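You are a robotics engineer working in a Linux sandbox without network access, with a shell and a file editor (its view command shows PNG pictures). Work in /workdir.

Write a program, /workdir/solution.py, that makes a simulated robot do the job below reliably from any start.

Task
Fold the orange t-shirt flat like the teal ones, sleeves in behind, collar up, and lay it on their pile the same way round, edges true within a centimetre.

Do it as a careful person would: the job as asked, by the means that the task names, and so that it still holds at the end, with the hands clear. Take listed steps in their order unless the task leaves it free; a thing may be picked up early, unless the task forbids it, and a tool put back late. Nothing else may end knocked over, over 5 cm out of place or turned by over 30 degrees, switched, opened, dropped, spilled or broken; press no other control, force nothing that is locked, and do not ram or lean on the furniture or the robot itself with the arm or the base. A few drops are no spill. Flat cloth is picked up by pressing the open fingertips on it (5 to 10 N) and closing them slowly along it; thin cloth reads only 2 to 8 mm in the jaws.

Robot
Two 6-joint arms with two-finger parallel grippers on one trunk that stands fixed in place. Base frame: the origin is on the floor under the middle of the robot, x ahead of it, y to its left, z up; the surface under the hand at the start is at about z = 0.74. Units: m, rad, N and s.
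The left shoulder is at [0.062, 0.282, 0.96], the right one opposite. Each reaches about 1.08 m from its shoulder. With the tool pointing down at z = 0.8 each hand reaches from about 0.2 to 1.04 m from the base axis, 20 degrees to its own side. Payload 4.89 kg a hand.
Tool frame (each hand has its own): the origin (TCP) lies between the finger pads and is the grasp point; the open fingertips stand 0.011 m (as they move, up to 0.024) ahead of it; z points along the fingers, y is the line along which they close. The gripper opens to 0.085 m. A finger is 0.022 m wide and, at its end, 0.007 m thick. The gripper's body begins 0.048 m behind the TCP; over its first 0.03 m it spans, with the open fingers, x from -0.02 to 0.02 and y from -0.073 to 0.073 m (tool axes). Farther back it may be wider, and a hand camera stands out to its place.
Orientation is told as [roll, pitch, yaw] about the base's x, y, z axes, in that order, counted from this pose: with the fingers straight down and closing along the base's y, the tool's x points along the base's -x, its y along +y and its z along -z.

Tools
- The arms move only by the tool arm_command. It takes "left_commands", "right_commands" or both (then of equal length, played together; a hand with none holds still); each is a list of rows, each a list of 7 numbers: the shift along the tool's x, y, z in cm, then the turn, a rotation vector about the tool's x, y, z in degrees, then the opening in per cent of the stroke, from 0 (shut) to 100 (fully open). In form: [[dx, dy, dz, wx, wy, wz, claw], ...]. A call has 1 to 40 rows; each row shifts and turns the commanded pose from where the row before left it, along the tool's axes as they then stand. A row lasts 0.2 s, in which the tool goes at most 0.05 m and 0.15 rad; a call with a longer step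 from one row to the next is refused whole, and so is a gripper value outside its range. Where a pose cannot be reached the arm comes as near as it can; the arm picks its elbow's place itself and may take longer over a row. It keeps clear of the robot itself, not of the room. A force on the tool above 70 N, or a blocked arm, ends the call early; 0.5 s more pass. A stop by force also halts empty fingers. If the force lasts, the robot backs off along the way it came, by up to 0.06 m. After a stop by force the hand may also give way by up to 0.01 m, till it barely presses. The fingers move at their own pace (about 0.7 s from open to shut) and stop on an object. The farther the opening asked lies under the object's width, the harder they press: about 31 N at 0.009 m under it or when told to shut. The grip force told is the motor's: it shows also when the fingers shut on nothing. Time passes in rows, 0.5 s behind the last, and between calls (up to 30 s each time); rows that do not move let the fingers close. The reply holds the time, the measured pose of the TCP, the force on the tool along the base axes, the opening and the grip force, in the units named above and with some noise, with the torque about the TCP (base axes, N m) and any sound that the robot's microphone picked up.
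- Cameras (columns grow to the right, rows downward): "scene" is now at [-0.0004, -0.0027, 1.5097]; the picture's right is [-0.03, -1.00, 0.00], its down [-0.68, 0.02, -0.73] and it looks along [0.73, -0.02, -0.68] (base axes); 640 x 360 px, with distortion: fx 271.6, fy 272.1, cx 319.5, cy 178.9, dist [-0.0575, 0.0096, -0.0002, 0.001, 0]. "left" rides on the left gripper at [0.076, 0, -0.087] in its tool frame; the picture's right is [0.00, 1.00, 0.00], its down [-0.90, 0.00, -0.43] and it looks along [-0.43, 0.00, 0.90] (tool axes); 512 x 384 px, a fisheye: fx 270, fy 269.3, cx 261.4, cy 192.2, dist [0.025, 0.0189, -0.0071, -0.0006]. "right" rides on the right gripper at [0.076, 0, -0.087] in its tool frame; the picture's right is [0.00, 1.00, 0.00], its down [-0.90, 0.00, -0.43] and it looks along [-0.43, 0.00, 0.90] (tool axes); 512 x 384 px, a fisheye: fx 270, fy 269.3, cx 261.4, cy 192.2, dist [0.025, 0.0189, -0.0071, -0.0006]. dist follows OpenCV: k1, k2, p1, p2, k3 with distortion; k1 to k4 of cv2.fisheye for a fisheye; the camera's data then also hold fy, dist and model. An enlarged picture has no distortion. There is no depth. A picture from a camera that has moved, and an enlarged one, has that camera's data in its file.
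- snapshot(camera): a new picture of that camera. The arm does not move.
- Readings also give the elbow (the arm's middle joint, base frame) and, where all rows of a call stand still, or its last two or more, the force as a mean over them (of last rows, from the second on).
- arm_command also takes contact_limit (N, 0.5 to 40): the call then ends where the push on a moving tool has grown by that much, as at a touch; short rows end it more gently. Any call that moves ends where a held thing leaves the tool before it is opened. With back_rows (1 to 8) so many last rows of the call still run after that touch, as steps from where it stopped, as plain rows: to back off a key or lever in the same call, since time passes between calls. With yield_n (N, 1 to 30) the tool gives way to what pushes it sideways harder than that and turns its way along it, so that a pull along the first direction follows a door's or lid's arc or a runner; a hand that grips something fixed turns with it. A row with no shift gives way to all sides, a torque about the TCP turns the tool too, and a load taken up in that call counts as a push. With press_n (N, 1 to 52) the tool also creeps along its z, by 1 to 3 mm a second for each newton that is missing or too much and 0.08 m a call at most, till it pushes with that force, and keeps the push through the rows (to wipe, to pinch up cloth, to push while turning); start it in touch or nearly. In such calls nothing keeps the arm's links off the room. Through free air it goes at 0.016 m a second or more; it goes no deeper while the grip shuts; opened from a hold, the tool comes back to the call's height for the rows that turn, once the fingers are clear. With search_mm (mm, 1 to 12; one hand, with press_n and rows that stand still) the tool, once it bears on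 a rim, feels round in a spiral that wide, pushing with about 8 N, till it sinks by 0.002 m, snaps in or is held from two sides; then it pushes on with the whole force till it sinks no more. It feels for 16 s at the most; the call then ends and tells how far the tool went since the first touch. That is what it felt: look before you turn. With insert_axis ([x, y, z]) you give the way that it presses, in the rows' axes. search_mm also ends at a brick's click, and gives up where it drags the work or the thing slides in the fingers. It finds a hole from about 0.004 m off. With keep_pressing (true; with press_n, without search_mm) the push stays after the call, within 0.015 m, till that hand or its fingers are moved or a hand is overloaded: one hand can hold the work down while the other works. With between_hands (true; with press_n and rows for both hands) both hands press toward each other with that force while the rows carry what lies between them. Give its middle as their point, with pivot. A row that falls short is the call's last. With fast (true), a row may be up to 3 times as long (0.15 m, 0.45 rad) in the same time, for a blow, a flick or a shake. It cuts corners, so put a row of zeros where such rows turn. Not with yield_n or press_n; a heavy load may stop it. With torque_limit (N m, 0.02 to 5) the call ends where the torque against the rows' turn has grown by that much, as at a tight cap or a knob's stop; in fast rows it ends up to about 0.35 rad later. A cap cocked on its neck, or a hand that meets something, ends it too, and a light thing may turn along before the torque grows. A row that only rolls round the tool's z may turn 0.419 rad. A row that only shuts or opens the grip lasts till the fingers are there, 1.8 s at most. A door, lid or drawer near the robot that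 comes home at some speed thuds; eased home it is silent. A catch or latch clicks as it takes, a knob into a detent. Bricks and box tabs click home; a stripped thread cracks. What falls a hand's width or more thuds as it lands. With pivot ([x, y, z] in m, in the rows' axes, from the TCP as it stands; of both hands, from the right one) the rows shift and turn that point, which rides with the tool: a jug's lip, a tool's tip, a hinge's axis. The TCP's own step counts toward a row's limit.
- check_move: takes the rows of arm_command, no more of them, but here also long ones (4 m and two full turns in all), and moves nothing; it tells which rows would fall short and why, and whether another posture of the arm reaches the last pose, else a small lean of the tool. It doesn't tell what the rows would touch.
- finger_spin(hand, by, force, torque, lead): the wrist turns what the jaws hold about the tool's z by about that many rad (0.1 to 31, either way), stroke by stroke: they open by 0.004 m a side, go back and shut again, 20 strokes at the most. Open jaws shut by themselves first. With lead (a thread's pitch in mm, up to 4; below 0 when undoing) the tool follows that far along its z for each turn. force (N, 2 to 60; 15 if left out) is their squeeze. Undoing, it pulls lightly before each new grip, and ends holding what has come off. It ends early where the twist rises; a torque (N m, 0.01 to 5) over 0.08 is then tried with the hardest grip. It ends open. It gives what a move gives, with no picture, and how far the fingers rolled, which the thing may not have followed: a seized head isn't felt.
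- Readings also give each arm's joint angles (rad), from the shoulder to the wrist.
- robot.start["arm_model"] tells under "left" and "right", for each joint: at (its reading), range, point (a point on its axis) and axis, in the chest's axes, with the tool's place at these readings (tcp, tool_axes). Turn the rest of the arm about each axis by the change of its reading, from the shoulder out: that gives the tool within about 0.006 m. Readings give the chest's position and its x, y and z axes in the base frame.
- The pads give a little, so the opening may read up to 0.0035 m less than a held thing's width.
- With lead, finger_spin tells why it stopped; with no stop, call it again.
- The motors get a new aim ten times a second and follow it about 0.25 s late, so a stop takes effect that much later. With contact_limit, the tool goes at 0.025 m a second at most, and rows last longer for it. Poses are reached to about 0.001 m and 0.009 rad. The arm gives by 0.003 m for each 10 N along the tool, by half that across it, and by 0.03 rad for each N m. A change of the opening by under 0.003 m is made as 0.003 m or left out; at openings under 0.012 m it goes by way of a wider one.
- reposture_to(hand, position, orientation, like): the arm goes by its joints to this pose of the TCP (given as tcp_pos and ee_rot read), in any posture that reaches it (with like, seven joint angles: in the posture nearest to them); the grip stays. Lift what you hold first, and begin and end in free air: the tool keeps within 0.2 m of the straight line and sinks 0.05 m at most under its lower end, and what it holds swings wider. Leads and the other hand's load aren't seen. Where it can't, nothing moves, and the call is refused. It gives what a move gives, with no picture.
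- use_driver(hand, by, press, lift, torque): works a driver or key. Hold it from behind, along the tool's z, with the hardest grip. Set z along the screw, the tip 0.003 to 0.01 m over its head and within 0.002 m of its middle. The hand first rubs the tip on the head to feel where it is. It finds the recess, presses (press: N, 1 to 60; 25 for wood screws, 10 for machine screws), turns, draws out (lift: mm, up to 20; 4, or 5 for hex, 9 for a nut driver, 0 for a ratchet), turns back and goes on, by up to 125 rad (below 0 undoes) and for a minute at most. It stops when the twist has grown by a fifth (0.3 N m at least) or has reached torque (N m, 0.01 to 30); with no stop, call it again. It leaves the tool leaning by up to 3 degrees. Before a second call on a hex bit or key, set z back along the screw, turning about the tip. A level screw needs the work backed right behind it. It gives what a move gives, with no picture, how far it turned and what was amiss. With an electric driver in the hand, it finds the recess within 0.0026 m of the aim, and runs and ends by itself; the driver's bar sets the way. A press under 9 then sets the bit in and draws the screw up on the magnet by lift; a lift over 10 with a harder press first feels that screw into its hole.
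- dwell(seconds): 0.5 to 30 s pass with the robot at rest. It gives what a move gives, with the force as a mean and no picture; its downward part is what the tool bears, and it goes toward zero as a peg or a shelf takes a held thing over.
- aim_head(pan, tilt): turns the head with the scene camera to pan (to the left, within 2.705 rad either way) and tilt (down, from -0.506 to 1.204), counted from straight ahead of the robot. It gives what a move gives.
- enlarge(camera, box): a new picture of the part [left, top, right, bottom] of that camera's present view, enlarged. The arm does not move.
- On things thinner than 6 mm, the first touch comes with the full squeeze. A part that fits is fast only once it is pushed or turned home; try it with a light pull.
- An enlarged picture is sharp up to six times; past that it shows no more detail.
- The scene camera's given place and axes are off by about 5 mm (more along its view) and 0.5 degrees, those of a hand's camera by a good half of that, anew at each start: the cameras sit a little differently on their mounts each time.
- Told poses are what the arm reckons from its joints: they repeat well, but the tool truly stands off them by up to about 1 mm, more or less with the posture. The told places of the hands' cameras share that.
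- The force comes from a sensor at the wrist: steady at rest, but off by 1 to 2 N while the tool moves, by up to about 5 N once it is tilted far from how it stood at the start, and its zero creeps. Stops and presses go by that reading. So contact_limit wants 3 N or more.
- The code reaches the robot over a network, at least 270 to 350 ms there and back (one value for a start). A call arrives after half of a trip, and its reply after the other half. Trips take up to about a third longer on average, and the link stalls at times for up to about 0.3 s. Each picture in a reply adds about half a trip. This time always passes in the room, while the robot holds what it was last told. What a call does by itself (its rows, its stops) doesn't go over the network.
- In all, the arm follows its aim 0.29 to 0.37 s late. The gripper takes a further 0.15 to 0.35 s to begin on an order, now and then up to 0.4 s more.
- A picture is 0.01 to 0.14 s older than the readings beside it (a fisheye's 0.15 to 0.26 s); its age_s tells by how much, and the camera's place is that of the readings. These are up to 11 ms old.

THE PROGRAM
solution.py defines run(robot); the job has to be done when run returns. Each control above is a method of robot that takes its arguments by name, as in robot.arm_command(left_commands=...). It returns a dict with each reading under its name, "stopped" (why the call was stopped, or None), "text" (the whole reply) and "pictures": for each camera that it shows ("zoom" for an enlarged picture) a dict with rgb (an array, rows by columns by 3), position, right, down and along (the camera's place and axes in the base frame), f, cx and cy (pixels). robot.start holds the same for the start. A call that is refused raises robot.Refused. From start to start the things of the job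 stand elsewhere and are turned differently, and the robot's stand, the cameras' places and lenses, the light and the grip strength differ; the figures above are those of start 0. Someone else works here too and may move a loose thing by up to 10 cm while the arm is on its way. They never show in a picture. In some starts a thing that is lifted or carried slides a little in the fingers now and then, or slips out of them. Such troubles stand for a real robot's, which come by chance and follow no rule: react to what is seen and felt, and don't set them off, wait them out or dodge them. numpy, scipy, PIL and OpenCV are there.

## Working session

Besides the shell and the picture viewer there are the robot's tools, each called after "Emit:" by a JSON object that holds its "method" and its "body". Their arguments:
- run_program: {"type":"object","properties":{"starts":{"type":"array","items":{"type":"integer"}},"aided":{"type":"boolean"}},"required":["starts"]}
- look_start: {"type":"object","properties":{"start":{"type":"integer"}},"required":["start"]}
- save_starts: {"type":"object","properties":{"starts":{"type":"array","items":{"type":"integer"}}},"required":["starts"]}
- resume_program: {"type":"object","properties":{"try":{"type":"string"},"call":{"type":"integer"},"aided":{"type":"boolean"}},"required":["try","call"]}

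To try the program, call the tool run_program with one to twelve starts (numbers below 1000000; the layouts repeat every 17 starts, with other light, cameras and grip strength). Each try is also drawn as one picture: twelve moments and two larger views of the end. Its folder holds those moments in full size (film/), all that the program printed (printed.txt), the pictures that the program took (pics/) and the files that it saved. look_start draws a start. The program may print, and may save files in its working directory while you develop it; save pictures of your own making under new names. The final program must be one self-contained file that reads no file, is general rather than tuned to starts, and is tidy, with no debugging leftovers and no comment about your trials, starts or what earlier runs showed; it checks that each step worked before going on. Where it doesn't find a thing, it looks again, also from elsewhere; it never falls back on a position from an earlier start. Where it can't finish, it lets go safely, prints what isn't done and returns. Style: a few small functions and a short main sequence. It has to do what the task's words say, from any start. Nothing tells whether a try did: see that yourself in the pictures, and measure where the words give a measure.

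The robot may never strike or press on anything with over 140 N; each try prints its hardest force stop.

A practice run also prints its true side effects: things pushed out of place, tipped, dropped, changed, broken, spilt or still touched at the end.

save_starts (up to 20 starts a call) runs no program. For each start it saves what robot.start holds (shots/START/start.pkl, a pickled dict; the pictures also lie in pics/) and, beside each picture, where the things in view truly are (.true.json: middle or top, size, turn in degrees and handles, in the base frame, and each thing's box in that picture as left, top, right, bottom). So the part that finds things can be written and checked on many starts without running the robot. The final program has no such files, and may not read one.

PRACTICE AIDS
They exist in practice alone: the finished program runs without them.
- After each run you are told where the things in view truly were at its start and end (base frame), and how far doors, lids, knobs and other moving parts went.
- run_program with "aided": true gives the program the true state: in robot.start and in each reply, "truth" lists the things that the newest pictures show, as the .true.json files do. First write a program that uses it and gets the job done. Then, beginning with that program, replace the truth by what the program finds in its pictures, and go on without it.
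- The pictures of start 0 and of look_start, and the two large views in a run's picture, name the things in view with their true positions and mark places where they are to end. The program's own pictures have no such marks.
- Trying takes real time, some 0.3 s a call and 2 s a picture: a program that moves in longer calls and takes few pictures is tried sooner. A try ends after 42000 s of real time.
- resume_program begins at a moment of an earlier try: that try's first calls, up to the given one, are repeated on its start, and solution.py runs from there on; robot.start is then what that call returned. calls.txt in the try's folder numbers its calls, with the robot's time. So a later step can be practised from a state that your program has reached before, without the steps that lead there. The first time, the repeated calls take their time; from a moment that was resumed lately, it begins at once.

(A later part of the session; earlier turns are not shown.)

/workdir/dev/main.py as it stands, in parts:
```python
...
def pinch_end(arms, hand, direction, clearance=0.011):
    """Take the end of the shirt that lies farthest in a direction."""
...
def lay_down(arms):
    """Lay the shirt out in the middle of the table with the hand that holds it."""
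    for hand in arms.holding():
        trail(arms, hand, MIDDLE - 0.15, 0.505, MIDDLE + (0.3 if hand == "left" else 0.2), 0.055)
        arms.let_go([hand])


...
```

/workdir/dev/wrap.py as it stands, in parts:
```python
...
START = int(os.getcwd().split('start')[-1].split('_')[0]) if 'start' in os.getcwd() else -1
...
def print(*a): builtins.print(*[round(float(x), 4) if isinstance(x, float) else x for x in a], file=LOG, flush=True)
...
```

```bash
cd /workdir; cat dev/main.py
```

```text
"""Fold the orange t-shirt like the teal ones and lay it on their pile.

The heap is opened corner by corner and laid flat, face up. Both sides are folded
behind, and the strip is folded in half as it is laid on the pile. That takes both
hands, so the pile is slid to where both reach it, and slid back afterwards.
"""
from collections import namedtuple

import cv2
import numpy as np
from scipy import ndimage
from scipy.spatial.transform import Rotation

Place = namedtuple("Place", "centre heading")
Outline = namedtuple("Outline", "centre heading length width")

HANDS = ("left", "right")
SIDE = {"left": 1, "right": -1}
QUARTER = np.pi / 2
TABLE = 0.742       # height of the table top
PILE = 0.04         # thickness of the pile
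TIP = 0.023         # the shut fingertips stand this far ahead of the TCP
MIDDLE = 0.15       # y of the part of the table on which the shirt is worked
DOCK = Place(np.array([0.68, -0.25]), 0.0)   # here both hands reach over the pile
ATTEMPTS = 4
FIRST = (-0.2, 1)

CELL = 0.002        # the pictures are resampled on this grid, seen from above
GRID = np.stack(np.meshgrid(np.arange(1.25, 0.35, -CELL), np.arange(0.9, -0.9, -CELL), indexing="ij"), -1)


class Trouble(Exception):
    """A step did not work."""


def require(condition, complaint):
    if not condition:
        raise Trouble(complaint)


# ---------------------------------------------------------------- geometry

def unit(vector):
    return np.asarray(vector, float) / np.linalg.norm(vector)


def angle_of(vector):
    return np.arctan2(vector[1], vector[0])


def axes(heading):
    """The directions ahead and to the left, as rows."""
    return np.array([[np.cos(heading), np.sin(heading)], [-np.sin(heading), np.cos(heading)]])


def nearest(angle, to, period=np.pi):
    return (angle - to + period / 2) % period - period / 2 + to


def over(spot, height):
    return np.array([spot[0], spot[1], TABLE + height])


def down(yaw):
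    """The tool's axes with the fingers straight down."""
    return Rotation.from_euler("z", yaw).as_matrix() @ np.diag([-1.0, 1.0, -1.0])


def tilted(frame, toward):
    """The frame with its fingers swung toward a level vector, by that vector's length."""
    return Rotation.from_rotvec([toward[1], -toward[0], 0]).as_matrix() @ frame


def arm_base(hand):
    return np.array([0.06, 0.42 * SIDE[hand], 0.96])


def within_reach(hand, tip, frame):
    """Whether upper arm and forearm span the way to the wrist without being stretched."""
    wrist = tip - (0.242 + TIP) * frame[:, 2] - arm_base(hand)
    ahead, across = axes(angle_of(wrist) + SIDE[hand] * np.arcsin(0.134 / np.hypot(*wrist[:2])))
    wrist = wrist - 0.1 * unit(np.cross(frame[:, 2], [*across, 0]))
    return np.hypot(wrist[:2] @ ahead, wrist[2]) < 0.795


def pose(hand, point, frame, offset=(0, 0, 0)):
    """Fingertips and frame at a point (plus an offset in tool axes), leaning outward as far as reach demands."""
    outward = unit((point - arm_base(hand))[:2])
    for lean in np.arange(0, 1.3, 0.02):
        leaning = tilted(frame, lean * outward)
        tip = point + leaning @ offset
        if within_reach(hand, tip, leaning):
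            return {hand: (tip, leaning)}
    raise Trouble(f"the {hand} hand cannot reach {np.round(point, 2)}")


def span(place, gap, ahead, height, lean=0.0, splay=0.0, yaws=(-QUARTER, QUARTER)):
    """Both hands abreast, gap apart, their fingers leaning ahead and (by splay) toward each other."""
    forward, left = axes(place.heading)
    poses = {}
    for hand, yaw in zip(HANDS, yaws):
        frame = tilted(tilted(down(place.heading + yaw), -SIDE[hand] * splay * left), lean * forward)
        poses |= pose(hand, over(place.centre + ahead * forward + SIDE[hand] * gap / 2 * left, height), frame)
    return poses


def view(hand, spot, distance, yaw=0.0):
    """The pose in which the hand's camera has the spot in the middle of its free view."""
    offset = -distance * unit([-0.16, 0, 0.987]) - [0.076, 0, -0.087 - TIP]
    return pose(hand, over(spot, 0.02), tilted(down(yaw), -0.12 * axes(yaw)[0]), offset)


def parked(*hands):
    """Poses clear of the table and of the head camera's view, with the arms close to the body."""
    return {hand: (over((0.38, 0.4 * SIDE[hand]), 0.24), down(0)) for hand in hands}


def close(place, other, distance, turn=0.1):
    return np.linalg.norm(place.centre - other.centre) < distance and abs(place.heading - other.heading) < turn


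# ---------------------------------------------------------------- motion

def closing(claw):
    return [[0] * 6 + [claw * share] for share in (1, 1, 2 / 3, 1 / 3, 0)]


class Arms:
    """The two arms, moved through poses: dicts of hand -> (fingertips, frame)."""

    def __init__(self, robot):
        self.robot = robot
        self.state = robot.start
        self.claw = dict.fromkeys(HANDS, 100)

    def frame(self, hand):
        return Rotation.from_euler("xyz", self.state[hand + "_ee_rot"]).as_matrix() @ down(0)

    def tip(self, hand):
        return self.state[hand + "_tcp_pos"] + TIP * self.frame(hand)[:, 2]

    def yaw(self, hand):
        return angle_of(self.frame(hand)[:, 1]) - QUARTER

    def gap(self):
        return np.linalg.norm(self.tip("left") - self.tip("right"))

    def holding(self):
        return [hand for hand in HANDS if self.claw[hand] == 0 and self.state[hand + "_gripper_width"] > 0.001]

    def shifted(self, hands, shift):
        return {hand: (self.tip(hand) + shift, self.frame(hand)) for hand in hands}

    def rows(self, poses, speed):
        rows = {hand: [] for hand in poses[0]}
        now = self.shifted(rows, 0)
        for goal in poses:
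            shifts = {h: goal[h][0] - now[h][0] - TIP * (goal[h][1] - now[h][1])[:, 2] for h in rows}
            turns = {h: Rotation.from_matrix(now[h][1].T @ goal[h][1]).as_rotvec() for h in rows}
            count = 1 + int(max(max(np.linalg.norm(shifts[h]) / (0.2 * speed), np.linalg.norm(turns[h]) / 0.14)
                                for h in rows))
            for hand in rows:
                for i in range(count):
                    frame = now[hand][1] @ Rotation.from_rotvec(turns[hand] * i / count).as_matrix()
                    step = np.r_[100 * shifts[hand] @ frame, np.degrees(turns[hand])] / count
                    rows[hand].append([*step.tolist(), self.claw[hand]])
            now = goal
        return rows

    def send(self, rows, may_stop=False, **options):
        for i in range(0, max(map(len, rows.values())), 40):
            commands = {hand + "_commands": rows[hand][i:i + 40] for hand in rows}
            try:
                self.state = self.robot.arm_command(**commands, **options)
            except self.robot.Refused as refusal:
                raise Trouble(refusal) from None
            if self.state["stopped"]:
                require(may_stop, self.state["stopped"])
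                break
        for hand in HANDS:
            require(self.claw[hand] or hand in self.holding(), f"the {hand} hand holds no cloth")

    def move(self, *poses, speed=0.25, claw=None, **options):
        if claw is not None:
            self.claw |= dict.fromkeys(poses[0], claw)
        self.send(self.rows(poses, speed), **options)

    def touch_down(self, hands, depth):
        self.move(self.shifted(hands, [0, 0, -depth]), speed=0.03, contact_limit=4, may_stop=True)

    def pinch(self, poses, claw=45, press=8, clearance=0.011):
        """Press the half open fingers on the cloth and close them along it."""
        self.move(*[{hand: (tip + [0, 0, height], frame) for hand, (tip, frame) in poses.items()}
                    for height in (0.09, clearance)], claw=claw)
        self.touch_down(poses, clearance + 0.02)
        self.claw |= dict.fromkeys(poses, 0)
        self.send(dict.fromkeys(poses, closing(claw)), press_n=press)

    def open(self, hands, claw):
        self.move(self.shifted(hands, 0), claw=claw)

    def let_go(self, hands):
        self.open(hands, 60)
        self.move(self.shifted(hands, [0, 0, 0.08]))

    def pull_taut(self, longest):
        """Part the hands till the cloth between them pulls. Returns a gap at which it is just straight."""
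        apart = (longest - self.gap()) / 2 * unit(self.tip("left") - self.tip("right"))
        self.move(self.shifted(["left"], apart) | self.shifted(["right"], -apart), speed=0.03,
                  contact_limit=3, may_stop=True)
        return self.gap() - 0.01

    def photo(self, camera):
        return self.robot.snapshot(camera=camera)["pictures"][camera]

    def close_up(self, box):
        return self.robot.enlarge(camera="scene", box=box)["pictures"]["zoom"]


# ---------------------------------------------------------------- vision

def project(picture, points):
    rays = points - picture["position"]
    depth = np.maximum(rays @ picture["along"], 1e-3)
    x, y = rays @ picture["right"] / depth, rays @ picture["down"] / depth
    k, radius = picture.get("dist"), np.hypot(x, y) + 1e-9
    if k is None:
        scale = 1
    elif picture["model"] == "fisheye":
        angle = np.arctan(radius)
        scale = angle * np.polyval([*k[::-1], 1], angle ** 2) / radius
    else:
        scale = np.polyval([k[4], k[1], k[0], 1], radius ** 2)
    return picture["f"] * scale * x + picture["cx"], picture.get("fy", picture["f"]) * scale * y + picture["cy"]


def from_above(picture, height):
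    columns, rows = project(picture, np.dstack([GRID, np.full(GRID.shape[:2], TABLE + height)]))
    return cv2.remap(np.ascontiguousarray(picture["rgb"]), columns.astype(np.float32), rows.astype(np.float32),
                     cv2.INTER_LINEAR)


def channels(image):
    """Red, green and blue as shares of the table top's, which is the brightest large thing in view."""
    image = cv2.GaussianBlur(image, (0, 0), 0.8).astype(float) + 4
    lit = image[image[..., 1] > 20]
    table = np.median(lit[lit[:, 1] >= np.percentile(lit[:, 1], 70)], axis=0)
    return np.moveaxis(image / table, 2, 0)


def largest(mask):
    labels, count = ndimage.label(mask)
    return labels == 1 + np.argmax(np.bincount(labels.ravel())[1:]) if count else mask


def orange(image):
    red, green, blue = channels(image)
    cloth = (red > 1.32 * green) & (red > 1.8 * blue) & (red > 0.2)
    return ndimage.binary_fill_holes(largest(ndimage.binary_closing(cloth, np.ones((5, 5)))))


def white_print(image):
    """The print in the middle of the orange shirt's chest."""
    red, _, blue = channels(image)
    return orange(image) & (blue > 0.75 * red) & (red > 0.4)


def teal(image):
    red, green, blue = channels(image)
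    cloth = (green > 1.27 * red) & (blue > 1.27 * red) & (blue < 1.27 * green) & (green < 0.75)
    return ndimage.binary_fill_holes(largest(ndimage.binary_opening(cloth, np.ones((5, 5)))))


def area(points):
    return len(points) * CELL ** 2


def search(arms, colour, height):
    """The points of a shirt in the head camera's view; the head turns if it is not there."""
    for pan in (0.1, -0.3, 0.5):
        if abs(arms.state["head pan, tilt"][0] - pan) > 0.02:
            arms.state = arms.robot.aim_head(pan=pan, tilt=0.85)
        points = GRID[colour(from_above(arms.close_up([130, 60, 540, 310]), height))]
        if 0.012 < area(points) < 0.25:
            return points
    raise Trouble(f"the {colour.__name__} shirt is not to be seen")


def look_down(arms, place, height):
    """A place seen by the right hand. The pose is the same for all, so that the camera's own error cancels."""
    arms.move(view("right", place.centre, 0.38, nearest(place.heading, 0) + QUARTER), claw=100)
    return from_above(arms.photo("right"), height)


def local(points, place):
    """Coordinates along a place's heading and to the left of it."""
    return ((points - place.centre) @ axes(place.heading).T).T


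def edges(points, place, stations):
    """The right and the left edge at some stations along a place's heading."""
    along, across = local(points, place)
    cuts = [across[np.abs(along - station) < 0.004] for station in stations]
    require(all(map(len, cuts)), "the cloth has an unexpected outline")
    return np.array([(cut.min(), cut.max()) for cut in cuts]).T


def outline(points, heading):
    """The box of an oblong piece of cloth that lies roughly along the heading."""
    require(area(points) > 0.015, "the cloth is not in view")
    place = Place(points.mean(0), heading)
    for _ in range(3):
        start, end = np.percentile(local(points, place)[0], [0.05, 99.95])
        stations = np.linspace(start + 0.03, end - 0.04, 15)
        right, left = edges(points, place, stations)
        line = np.polyfit(stations, (left + right) / 2, 1)
        middle = np.array([(start + end) / 2, np.polyval(line, (start + end) / 2)])
        place = Place(place.centre + middle @ axes(place.heading), place.heading + np.arctan(line[0]))
    return Outline(*place, end - start, left - right)


def folded_outline(points):
    """The box of a folded shirt, heading toward its collar: the end that its shoulders leave less filled."""
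    corners = cv2.boxPoints(cv2.minAreaRect(points.astype(np.float32)))
    box = outline(points, nearest(angle_of(max(np.diff(corners[:3], axis=0), key=np.linalg.norm)), 0))
    along, end = local(points, box)[0], box.length / 2 - 0.015
    reversed_ = np.sum(along > end) > 1.2 * np.sum(along < -end)
    return outline(points, nearest(box.heading + np.pi, 0, 2 * np.pi)) if reversed_ else box


# ---------------------------------------------------------------- the pile

class Pile:
    """The teal shirts, which are slid from their own place to the dock and back."""

    def __init__(self, arms):
        self.arms = arms
        self.home = self.place = None

    def locate(self, colour, top):
        """Measure the top shirt from straight above. The head shows the way if it is not where it was."""
        for _ in range(4):
            points = GRID[colour(look_down(self.arms, self.place, top - 0.008))] if self.place else []
            if area(points) < 0.008:
                self.arms.move(parked("right"))
                points = search(self.arms, colour, top / 2)
            elif 0.03 < area(points) < 0.05 and np.linalg.norm(points.mean(0) - self.place.centre) < 0.025:
                self.place = folded_outline(points)
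                self.home = self.home or self.place
                print("pile", self.place)
                return
            self.place = Place(points.mean(0), 0)
        raise Trouble("the pile is not to be made out")

    def slide(self, goal, top):
        """Press the open fingers on top of the pile and slide it over the table as a whole."""
        arms, start = self.arms, self.place

        def hand(share, height):
            centre = start.centre + share * (goal.centre - start.centre)
            heading = start.heading + share * (goal.heading - start.heading)
            return pose("right", over(centre - 0.03 * axes(heading)[0], height), down(heading))

        arms.move(hand(0, top + 0.09), hand(0, top + 0.01), claw=100)
        arms.touch_down(["right"], top - 0.005)
        if arms.state["stopped"]:
            arms.move(*[arms.shifted(["right"], 0)] * 3, press_n=10)
            level = arms.tip("right")[2] - TABLE
            arms.move(*[hand(share, level) for share in (0.25, 0.5, 0.75, 1)], speed=0.08, press_n=10, may_stop=True)
            self.place = goal
        arms.move(arms.shifted(["right"], [0, 0, 0.04]), speed=0.1, may_stop=True)
        arms.move(arms.shifted(["right"], [0, 0, 0.08]))

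    def bring(self, goal, colour=teal, top=PILE):
        for _ in range(4):
            self.locate(colour, top)
            if close(self.place, goal, 0.025):
                return
            self.slide(goal, top)
        raise Trouble("the pile does not slide")

    def put_back(self):
        if self.home is None:
            return
        self.arms.move(parked("left"))
        if area(GRID[teal(look_down(self.arms, self.place, PILE))]) > 0.025:
            self.bring(self.home)
        else:
            self.bring(self.home, orange, PILE + 0.025)


# ---------------------------------------------------------------- opening the heap

def pinch_end(arms, hand, direction, clearance=0.011):
    """Take the end of the shirt that lies farthest in a direction."""
    points = search(arms, orange, 0.005)
    end = points[np.argmax(points @ direction)]
    spot = points[np.linalg.norm(points - end, axis=1) < 0.04].mean(0)
    yaw = nearest(angle_of(spot - end), -0.3 * SIDE[hand])
    arms.pinch(pose(hand, over(spot, 0), down(yaw)), press=7, clearance=clearance)


def trail(arms, hand, start, hang, end, height):
    """Hang the shirt from one hand and lay it out to the left: its lowest corner is left as the tail."""
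    way = [arms.tip(hand) + [0, 0, 0.1], over((0.62, start), hang), over((0.62, start + 0.03), hang - 0.08),
           over((0.62, end), height)]
    arms.move(*[pose(hand, point, down(arms.yaw(hand))) for point in way])


def park_spare_hands(arms):
    """One hand keeps the shirt if it has it; the others let go and make room."""
    spare = [hand for hand in HANDS if hand not in arms.holding()[:1]]
    arms.let_go(spare)
    arms.move(parked(*spare))


def lay_down(arms):
    """Lay the shirt out in the middle of the table with the hand that holds it."""
    for hand in arms.holding():
        trail(arms, hand, MIDDLE - 0.15, 0.505, MIDDLE + (0.3 if hand == "left" else 0.2), 0.055)
        arms.let_go([hand])


def lay_out(arms):
    """Turn a heap, or whatever a failed attempt has left, into a trail that ends in a corner of the shirt."""
    park_spare_hands(arms)
    if not arms.holding():
        pinch_end(arms, "left", FIRST, clearance=0.08)
    lay_down(arms)


def hold_opposite_corners(arms):
    """End with a hem corner in one hand, the opposite sleeve in the other, and the shirt laid out beyond them."""
    arms.move(parked("right"))
    pinch_end(arms, "left", (0, -1))
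    trail(arms, "left", MIDDLE - 0.23, 0.635, MIDDLE + 0.35, 0.135)
    pinch_end(arms, "right", (0, -1))
    place, yaws = Place(np.array([0, MIDDLE]), 0), [arms.yaw(hand) for hand in HANDS]
    arms.move(span(place, min(arms.gap(), 0.39), 0.62, 0.435, yaws=yaws))
    gap = arms.pull_taut(0.5)
    require(gap > 0.38, "the hands do not hold opposite corners")
    arms.move(span(place, gap, 0.92, 0.33, yaws=yaws), span(place, gap, 0.57, 0.035, yaws=yaws))


def take_shoulder(arms):
    """Trade the held sleeve for the shoulder above the held hem corner. Returns the hem's side (1 left, -1 right)."""
    points = search(arms, orange, 0.005)
    side = max((1, -1), key=lambda s: np.max((points - (0, MIDDLE)) @ (1, 0.8 * s)))
    hem_hand, hand = HANDS[::side]
    sleeve = points[np.argmax(points @ (1, 0.8 * side))]
    arms.let_go([hand])
    arms.claw[hand] = 100
    arms.move(view(hand, sleeve - (0.06, 0.1 * side), 0.36) | arms.shifted([hem_hand], [-0.05, 0, 0.02]))
    points = GRID[orange(from_above(arms.photo(hand), 0.005))]
    require(area(points) > 0.025, "the shirt does not lie open")
    sleeve = points[np.argmax(points @ (1, 0.8 * side))]
    ring = points[np.abs(np.linalg.norm(points - sleeve, axis=1) - 0.115) < 0.003]
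    ring = ring[side * (ring - sleeve)[:, 1] < 0]
    require(len(ring), "the shoulder is not to be seen")
    shoulder = ring[np.argmax(ring[:, 0])]
    yaw = nearest(angle_of(shoulder - sleeve) + QUARTER, 0)
    arms.pinch(pose(hand, over(shoulder - 0.014 * axes(yaw)[0], 0), down(yaw)), press=7)
    return side


def lay_flat(arms, side):
    """Hang the shirt by one side and lay it down face up. Returns the way the hands went (1 away, -1 back)."""
    place, yaws = Place(np.array([0.74, MIDDLE]), 0), [-side * QUARTER] * 2
    arms.move(arms.shifted(HANDS, [0, 0, 0.08]), span(place, 0.29, -0.12, 0.458, yaws=yaws))
    gap = arms.pull_taut(0.38)
    way = 1 if white_print(arms.close_up([120, 0, 440, 260])["rgb"]).sum() > 300 else -1
    stages = ((-0.2, 0.428), (-0.18, 0.378), (-0.01, 0.198), (0.15, 0.058), (0.19, 0.013))
    arms.move(*[span(place, gap, way * ahead, height, yaws=yaws) for ahead, height in stages], speed=0.2)
    arms.let_go(HANDS)
    return way


# ---------------------------------------------------------------- folding

def fold_line(arms, side, way):
    """The left and right end of the fold line on that side of the flat shirt which was laid down first."""
    arms.move(view("left", (0.74, MIDDLE), 0.5) | parked("right"), claw=100)
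    image = from_above(arms.photo("left"), 0.005)
    shirt, chest = GRID[orange(image)], GRID[white_print(image)]
    require(area(chest) > 0.003, "the shirt does not lie face up")
    place, stations = Place(chest.mean(0), -side * QUARTER), np.linspace(-0.23, -0.08, 12)
    for _ in range(2):
        seam = edges(shirt, place, stations)[int(side != way)]
        place = Place(place.centre, place.heading + np.arctan(np.polyfit(stations, seam, 1)[0]))
    half_widths, offset = np.abs(edges(shirt, place, stations)).mean(1), -side * way * 0.084
    along, across = local(shirt, place)
    line = along[np.abs(across - offset) < 0.005]
    print("flat", place, half_widths, line.min(), line.max(), area(chest))
    require(np.all(np.abs(half_widths - 0.15) < 0.03) and abs(np.ptp(line) - 0.405) < 0.035,
            "the shirt does not lie flat")
    ends = np.array([(line.min() + 0.012, offset), (line.max() - 0.014, offset)])
    return place.centre + ends[::side] @ axes(place.heading)


def fold_sides(arms, side, way):
    """Lift the shirt by one fold line, so that this side falls behind, and lay it down over its other side."""
    left, right = fold_line(arms, side, way)
    place, gap = Place((left + right) / 2, angle_of(left - right) - QUARTER), np.linalg.norm(left - right)

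    def hands(ahead, height, lean=0.0):
        return span(place, gap, way * ahead, height, way * lean)

    arms.pinch(hands(0, 0), press=9)
    arms.move(hands(0, 0.06), hands(0.02, 0.25), hands(0.02, 0.39))
    gap = arms.pull_taut(gap + 0.05)
    place = Place(np.array([0.705, MIDDLE + 0.04 * side]), side * np.pi / 4)
    arms.move(hands(-0.1, 0.36))
    stages = ((-0.08, 0.333), (0.083, 0.171), (0.014, 0.133, 0.15), (-0.049, 0.063, 0.35), (-0.092, 0.014, 0.5))
    arms.move(*[hands(*stage) for stage in stages], speed=0.15)
    arms.open(HANDS, 20)
    arms.move(hands(-0.127, 0.035, 0.5), hands(-0.144, 0.12, 0.5), speed=0.2)
    return Place(place.centre, -place.heading)


def measure_strip(arms, place):
    arms.move(parked("left"))
    image = look_down(arms, place, 0.012)
    strip, chest = outline(GRID[orange(image)], place.heading), GRID[white_print(image)]
    print("strip", strip, area(chest), local(chest, strip).mean(1))
    require(abs(strip.length - 0.425) < 0.025 and np.all(np.abs(strip.width - 0.172) < 0.025)
            and area(chest) > 0.004 and abs(local(chest, strip)[1].mean()) < 0.015, "the sides are not folded neatly")
    return strip


def fold_onto_pile(arms, strip, pile):
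    """Lift the strip across its middle and lay it, collar half on top, from the pile's far edge to its near edge."""
    fold = Place(strip.centre + (strip.length / 2 - 0.225) * axes(strip.heading)[0], strip.heading)

    def hands(place, ahead, height, lean=0.0, gap=0.075):
        return span(place, gap, ahead, height, lean, splay=0.28)

    arms.move(hands(fold, 0, 0.16, gap=0.24), claw=60)
    arms.pinch(hands(fold, 0, 0, gap=0.07), claw=60, press=9)
    arms.move(*[hands(fold, *stage) for stage in ((0.01, 0.02), (0.11, 0.11), (0.16, 0.19), (0.16, 0.29))], speed=0.2)
    start, end = fold.centre + 0.16 * axes(fold.heading)[0], pile.centre + 0.125 * axes(pile.heading)[0]
    places = [Place(start + share * (end - start), fold.heading + share * (pile.heading - fold.heading))
              for share in (1 / 3, 2 / 3, 1)]
    arms.move(*[hands(place, 0, 0.29) for place in places], speed=0.15)
    stages = ((0.12, 0.225, 0), (0.01, 0.112, 0.35), (-0.095, 0.018, 0.65))
    arms.move(*[hands(pile, ahead, PILE + height, lean) for ahead, height, lean in stages], speed=0.15)
    arms.open(HANDS, 22)
    arms.move(hands(pile, -0.135, PILE + 0.04, 0.65), hands(pile, -0.16, PILE + 0.12, 0.65, gap=0.2), speed=0.2)


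def check_on_pile(arms, pile):
    """The folded shirt has to hide the pile, with its edges on the pile's and its print in the middle."""
    arms.move(parked("left"))
    image = look_down(arms, pile, PILE + 0.014)
    shirt, chest = GRID[orange(image)], GRID[white_print(image)]
    bare = GRID[teal(image) & (np.linalg.norm(GRID - pile.centre, axis=2) < 0.25)]
    require(area(chest) > 0.004 and area(bare) < 0.003, "the shirt does not cover the pile face up")
    along, across = local(shirt, pile)
    right, left = edges(shirt, pile, np.linspace(-0.08, 0.065, 12))
    half_length, half_width = pile.length / 2 + 0.004, pile.width.mean() / 2 + 0.004
    misses = np.r_[-along.min() - half_length, along.max() - half_length,
                   -right.mean() - half_width, left.mean() - half_width]
    print("packet", misses, right, left, local(chest, pile).mean(1), area(chest))
    require(np.abs(misses).max() < 0.011 and np.abs(across).max() < half_width + 0.02
            and abs(local(chest, pile)[1].mean()) < 0.015, "the shirt's edges are not true to the pile's")


# ---------------------------------------------------------------- the job

def fold_and_stack(arms, pile):
    lay_out(arms)
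    pile.bring(DOCK)
    hold_opposite_corners(arms)
    side = take_shoulder(arms)
    way = lay_flat(arms, side)
    strip = measure_strip(arms, fold_sides(arms, side, way))
    pile.bring(DOCK)
    fold_onto_pile(arms, strip, pile.place)
    check_on_pile(arms, pile.place)


def free_hands(arms):
    park_spare_hands(arms)
    lay_down(arms)


def succeeds(step, *arguments, tries=2):
    for _ in range(tries):
        try:
            step(*arguments)
            return True
        except Trouble as trouble:
            print(f"{step.__name__}: {trouble}")
    return False


def run(robot):
    arms = Arms(robot)
    pile = Pile(arms)
    if not succeeds(fold_and_stack, arms, pile, tries=ATTEMPTS):
        print("Not done: the orange shirt does not lie neatly folded on the pile.")
        succeeds(free_hands, arms)
    if not succeeds(pile.put_back):
        print("Not done: the pile is not back in its place.")
    succeeds(free_hands, arms)
```

```bash
cd /workdir; cat dev/wrap.py; echo ------; cat dev/var.py; echo ------; cat dev/dry.py; ls runs | tail -30
```

```text
# ======== development wrapper
import os, time, pickle, builtins, traceback
LOG = open('log.txt', 'a'); PK = open('log.pk', 'wb')
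START = int(os.getcwd().split('start')[-1].split('_')[0]) if 'start' in os.getcwd() else -1
RUN = int(os.path.basename(os.getcwd())[:3]) if 'runs' in os.getcwd() else -1
np.set_printoptions(precision=3, suppress=True, linewidth=200)
def print(*a): builtins.print(*[round(float(x), 4) if isinstance(x, float) else x for x in a], file=LOG, flush=True)
class Spy:
    def __init__(s, robot):
        s.r = robot; s.n = 0; s.t0 = time.time(); s.Refused = getattr(robot, 'Refused', Exception)
        s.start = robot.start if 'left_tcp_pos' in robot.start else s.dwell(seconds=0.5)
    def __getattr__(s, name):
        def call(**kw):
            r = getattr(s.r, name)(**kw); s.n += 1
            who = [f.name for f in traceback.extract_stack()[:-1] if f.name not in ('send', 'move', 'photo', 'close_up', '<lambda>', '<module>')][-2:]
            what = f"{name[:4]} {'/'.join(who)}"
            print(f"[{s.n}] {what} w{time.time()-s.t0:.0f} t={r.get('t')}", *[f"{h[0]}:{r[h+'_tcp_pos']}{r[h+'_ee_rot']} F{r[h+'_ft_force']} {r[h+'_gripper_width']*1000:.1f}" for h in HANDS if h + '_commands' in kw], str(r.get('stopped') or '')[:110], *[k for k in r if 'reach' in k])
            pickle.dump((what, r), PK); PK.flush()
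            return r
        return call
_run = run
def run(robot):
    builtins.print(os.getcwd())
    variant()
    try: _run(Spy(robot))
    except Exception as e:
        print(traceback.format_exc()); builtins.print('EXC', repr(e))
        for cam in ('scene',): pickle.dump(('exc', robot.snapshot(camera=cam)), PK); PK.flush()
------
def variant():
    global closing, fold_and_stack, _run
    i = [26, 31, 34, 35, 36, 37, 38, 39, 40, 41].index(START) if START > 0 else 0
    k = i % 5
    e = [0, 0, -0.02, 0, 0, 0]; z = [0] * 6
    closing = [
        lambda c: [z + [c]] * 2 + [e + [c * s] for s in (.8, .6, .4, .2)] + [z + [0]],
        lambda c: [z + [c]] * 2 + [e + [c * s] for s in (.8, .6, .4, .2)] + [e + [5]] * 5 + [z + [0]],
        lambda c: [z + [c]] * 3 + [z + [0]],
        lambda c: [z + [c]] * 2 + [e + [c * s] for s in (.8, .6, .4, .2)] + [e + [0]] * 5,
        lambda c: [z + [c]] * 2 + [z + [7]] + [z + [0]],
    ][k]
    print("variant", k)
    def quick(robot):
        arms = Arms(robot); pile = Pile(arms)
        park_spare_hands(arms)
        for d in (FIRST, (0.2, -1)):
            try:
                pinch_end(arms, "left", d, clearance=0.05)
                print("GRIP", arms.state["left_gripper_force"], arms.state["text"][-300:].split("tilt")[-1])
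                arms.move(arms.shifted(["left"], [0, 0, 0.04]))
                print("GRIP", arms.state["left_gripper_force"])
            except Trouble as t: print("TROUBLE", t)
            if d != FIRST: return
            arms.open(["left"], 45); arms.move(arms.shifted(["left"], [-0.1, 0.15, 0.1]))
    if START > 0: _run = quick
------
# kinematic dry run: fake robot, canned top views
import sys, os, pickle, traceback, numpy as np, cv2
os.chdir('/tmp'); sys.path.insert(0,'/workdir'); sys.path.insert(0,'/workdir/dev')
open('log.txt','w').close()
from scipy.spatial.transform import Rotation as Rot
import solution as S
from top import load,pic
_fa=S.from_above; fa=lambda p,h=0.005:_fa(p,h); L=load('004_start12')
def moved(im,c0,t0,c1,t1):
    q=(S.GRID-c1)@S.axes(t1).T@S.axes(t0)+c0
    return cv2.remap(im,((S.GRID[0,0,1]-q[...,1])/S.CELL).astype(np.float32),((S.GRID[0,0,0]-q[...,0])/S.CELL).astype(np.float32),1,borderMode=cv2.BORDER_REPLICATE)
heaps=[fa(pic('004_start12',i)) for i in (3,10,19)]
diag=moved(fa(pic('004_start12',27)),(0,0),0,(0.06,0),0)
flat=fa(pic('011_start12',17)); strip=fa(pic('013_start12',5),0.012); pile=fa(pic('019_start12',5),0.032); packet=fa(pic('015_start12',13),0.015)
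W={'pile':(np.array(eval(os.environ.get('PILE','0.969,-0.428'))),np.radians(float(os.environ.get('TH',-13)))),'n':0}
SD=int(os.environ.get('SD',1)); WAY=int(os.environ.get('WAY',1))
def flip(im,sd,way,c):
    q=(S.GRID-c)*(way,sd)+(c[0]-(0.05 if way<0 else 0)*0,c[1])+((-0.12 if way<0 else 0),0)
    return cv2.remap(im,((S.GRID[0,0,1]-q[...,1])/S.CELL).astype(np.float32),((S.GRID[0,0,0]-q[...,0])/S.CELL).astype(np.float32),1,borderMode=cv2.BORDER_REPLICATE)
def from_above(p,h=0):
    st=[f.name for f in traceback.extract_stack()]
    if 'pinch_end' in st: W['n']+=1; return heaps[(W['n']-1)%3]
    if 'take_shoulder' in st: return flip(diag,SD,1,(0.8,0.15))
    if 'fold_line' in st: return flat if WAY*SD==1 and SD==1 else flip(flat,SD,WAY,(0.8,0.15))
    if 'measure_strip' in st: return moved(strip,(0.691,0.199),-0.785,(0.705,0.15+0.04*SD),-0.785*SD)
    if 'check_on_pile' in st or 'put_back' in st: return moved(packet,(0.77,0.07),np.radians(55),*W['pile'])
    return moved(pile,(0.969,-0.428),np.radians(-13),*W['pile'])
S.from_above=from_above
sp=S.Pile.slide
def slide(a,g,*r,**k): sp(a,g,*r,**k); W['pile']=(g.centre,g.heading)
S.Pile.slide=slide
class Fake:
    Refused=KeyError
    def __init__(s): s.st=dict(L[0][1]); s.start=s.st
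    def arm_command(s,**kw):
        st=dict(s.st); st['stopped']=None; who=[f.name for f in traceback.extract_stack()]
        for h in S.HANDS:
            if h+'_commands' not in kw: continue
            p=np.array(st[h+'_tcp_pos']); R=Rot.from_euler('xyz',st[h+'_ee_rot']).as_matrix()@S.down(0); rows=kw[h+'_commands']; assert 0<len(rows)<=40
            for row in rows:
                assert np.linalg.norm(row[:3])<=5.001 and np.linalg.norm(row[3:6])<8.6 and 0<=row[6]<=100
                p=p+R@row[:3]/100; R=R@Rot.from_rotvec(np.radians(row[3:6])).as_matrix()
            if 'touch_down' in who: p[2]=0.792 if 'slide' in who else 0.766; st['stopped']='touch'
            if 'pull_taut' in who: p=(p if 'hold_opposite_corners' in who else (p+2*np.array(st[h+'_tcp_pos']))/3); st['stopped']='touch'
            st[h+'_tcp_pos']=p.round(4).tolist(); st[h+'_ee_rot']=Rot.from_matrix(R@S.down(0)).as_euler('xyz').round(3).tolist(); st[h+'_gripper_width']=max(0.0036,rows[-1][6]*0.00085)
        st['t']=round(st['t']+0.2*len(rows)+0.85,1); s.st=st; return st
    def snapshot(s,camera): return {'pictures':{camera:pic('019_start12',5)}}
    def enlarge(s,camera,box): return {'pictures':{'zoom':pic('011_start12',11) if WAY>0 else pic('004_start12',3)}}
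    def dwell(s,**k): return s.st
    def aim_head(s,pan,tilt): s.st=dict(s.st); s.st['head pan, tilt']=[pan,tilt]; return s.st
S.run(Fake())
019_start0
019_start1
019_start10
019_start11
019_start12
019_start16
019_start2
019_start7
020_start17
020_start18
020_start19
020_start21
020_start22
020_start24
020_start26
020_start27
020_start29
020_start30
020_start31
020_start33
021_start26
021_start31
021_start34
021_start35
021_start36
021_start37
021_start38
021_start39
021_start40
021_start41
```

```bash
cd /workdir; cat > dev/var.py <<'EOF'
def variant():
    global FIRST, lay_out, ATTEMPTS
    ATTEMPTS = 2
    plain = lay_out
    if START in (44, 47, 50):
        print("variant face-down")
        def lay_out(arms):
            global FIRST, lay_out
            FIRST = (0.2, -1); lay_out = plain
            try: plain(arms)
            finally: FIRST = (-0.2, 1)
    if START in (45, 49, 52):
        print("variant mirrored")
        def lay_out(arms):
            global lay_out
            lay_out = plain
            plain(arms); pinch_end(arms, "left", (0, -1)); lay_down(arms)
EOF
cat dev/main.py dev/wrap.py dev/var.py > solution.py; python3 -c "import solution"; rm -f log.txt log.pk; SD=1 WAY=1 python3 dev/dry.py; grep -v '^\[' /tmp/log.txt | cut -c1-200 | head -20
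```

```text
/tmp
pile Outline(centre=array([ 0.962, -0.423]), heading=np.float64(-0.20988178934111137), length=np.float64(0.2165563603165582), width=array([0.167, 0.168, 0.169, 0.169, 0.169, 0.169, 0.171, 0.173, 0.172
pile Outline(centre=array([ 0.671, -0.247]), heading=np.float64(0.014714885947299215), length=np.float64(0.21583362210821871), width=array([0.166, 0.166, 0.168, 0.168, 0.166, 0.17 , 0.17 , 0.17 , 0.17
flat Place(centre=array([0.797, 0.076]), heading=np.float64(-1.6394656039133761)) [0.158 0.145] -0.2754 0.1276 0.0052
strip Outline(centre=array([0.705, 0.19 ]), heading=np.float64(-0.7941075215077325), length=np.float64(0.42408302714062773), width=array([0.151, 0.171, 0.168, 0.165, 0.165, 0.164, 0.167, 0.167, 0.167,
pile Outline(centre=array([ 0.671, -0.247]), heading=np.float64(0.014714885947299215), length=np.float64(0.21583362210821871), width=array([0.166, 0.166, 0.168, 0.168, 0.166, 0.17 , 0.17 , 0.17 , 0.17
packet [-0.012 -0.004  0.01   0.004] [-0.086 -0.086 -0.091 -0.093 -0.095 -0.097 -0.099 -0.104 -0.106 -0.106 -0.11  -0.112] [0.09  0.09  0.089 0.089 0.089 0.091 0.093 0.094 0.094 0.096 0.098 0.1  ] [-0
fold_and_stack: the shirt's edges are not true to the pile's
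pile Outline(centre=array([ 0.671, -0.247]), heading=np.float64(0.014714885947299215), length=np.float64(0.21583362210821871), width=array([0.166, 0.166, 0.168, 0.168, 0.166, 0.17 , 0.17 , 0.17 , 0.17
flat Place(centre=array([0.797, 0.076]), heading=np.float64(-1.6394656039133761)) [0.158 0.145] -0.2754 0.1276 0.0052
strip Outline(centre=array([0.705, 0.19 ]), heading=np.float64(-0.7941075215077325), length=np.float64(0.42408302714062773), width=array([0.151, 0.171, 0.168, 0.165, 0.165, 0.164, 0.167, 0.167, 0.167,
pile Outline(centre=array([ 0.671, -0.247]), heading=np.float64(0.014714885947299215), length=np.float64(0.21583362210821871), width=array([0.166, 0.166, 0.168, 0.168, 0.166, 0.17 , 0.17 , 0.17 , 0.17
packet [-0.012 -0.004  0.01   0.004] [-0.086 -0.086 -0.091 -0.093 -0.095 -0.097 -0.099 -0.104 -0.106 -0.106 -0.11  -0.112] [0.09  0.09  0.089 0.089 0.089 0.091 0.093 0.094 0.094 0.096 0.098 0.1  ] [-0
fold_and_stack: the shirt's edges are not true to the pile's
Not done: the orange shirt does not lie neatly folded on the pile.
pile Outline(centre=array([ 0.422, -0.687]), heading=np.float64(-1.4386334001872911), length=np.float64(0.2565185712256326), width=array([0.109, 0.115, 0.119, 0.125, 0.129, 0.135, 0.139, 0.145, 0.151,
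pile Outline(centre=array([ 0.605, -0.786]), heading=np.float64(1.4902720752053213), length=np.float64(0.23820650252184594), width=array([0.185, 0.181, 0.188, 0.189, 0.187, 0.181, 0.179, 0.173, 0.167,
pile Outline(centre=array([ 0.605, -0.786]), heading=np.float64(1.4902720752053213), length=np.float64(0.23820650252184594), width=array([0.185, 0.181, 0.188, 0.189, 0.187, 0.181, 0.179, 0.173, 0.167,
pile Outline(centre=array([ 0.605, -0.786]), heading=np.float64(1.4902720752053213), length=np.float64(0.23820650252184594), width=array([0.185, 0.181, 0.188, 0.189, 0.187, 0.181, 0.179, 0.173, 0.167,
put_back: the pile does not slide
pile Outline(centre=array([ 0.605, -0.786]), heading=np.float64(1.4902720752053213), length=np.float64(0.23820650252184594), width=array([0.185, 0.181, 0.188, 0.189, 0.187, 0.181, 0.179, 0.173, 0.167,
```

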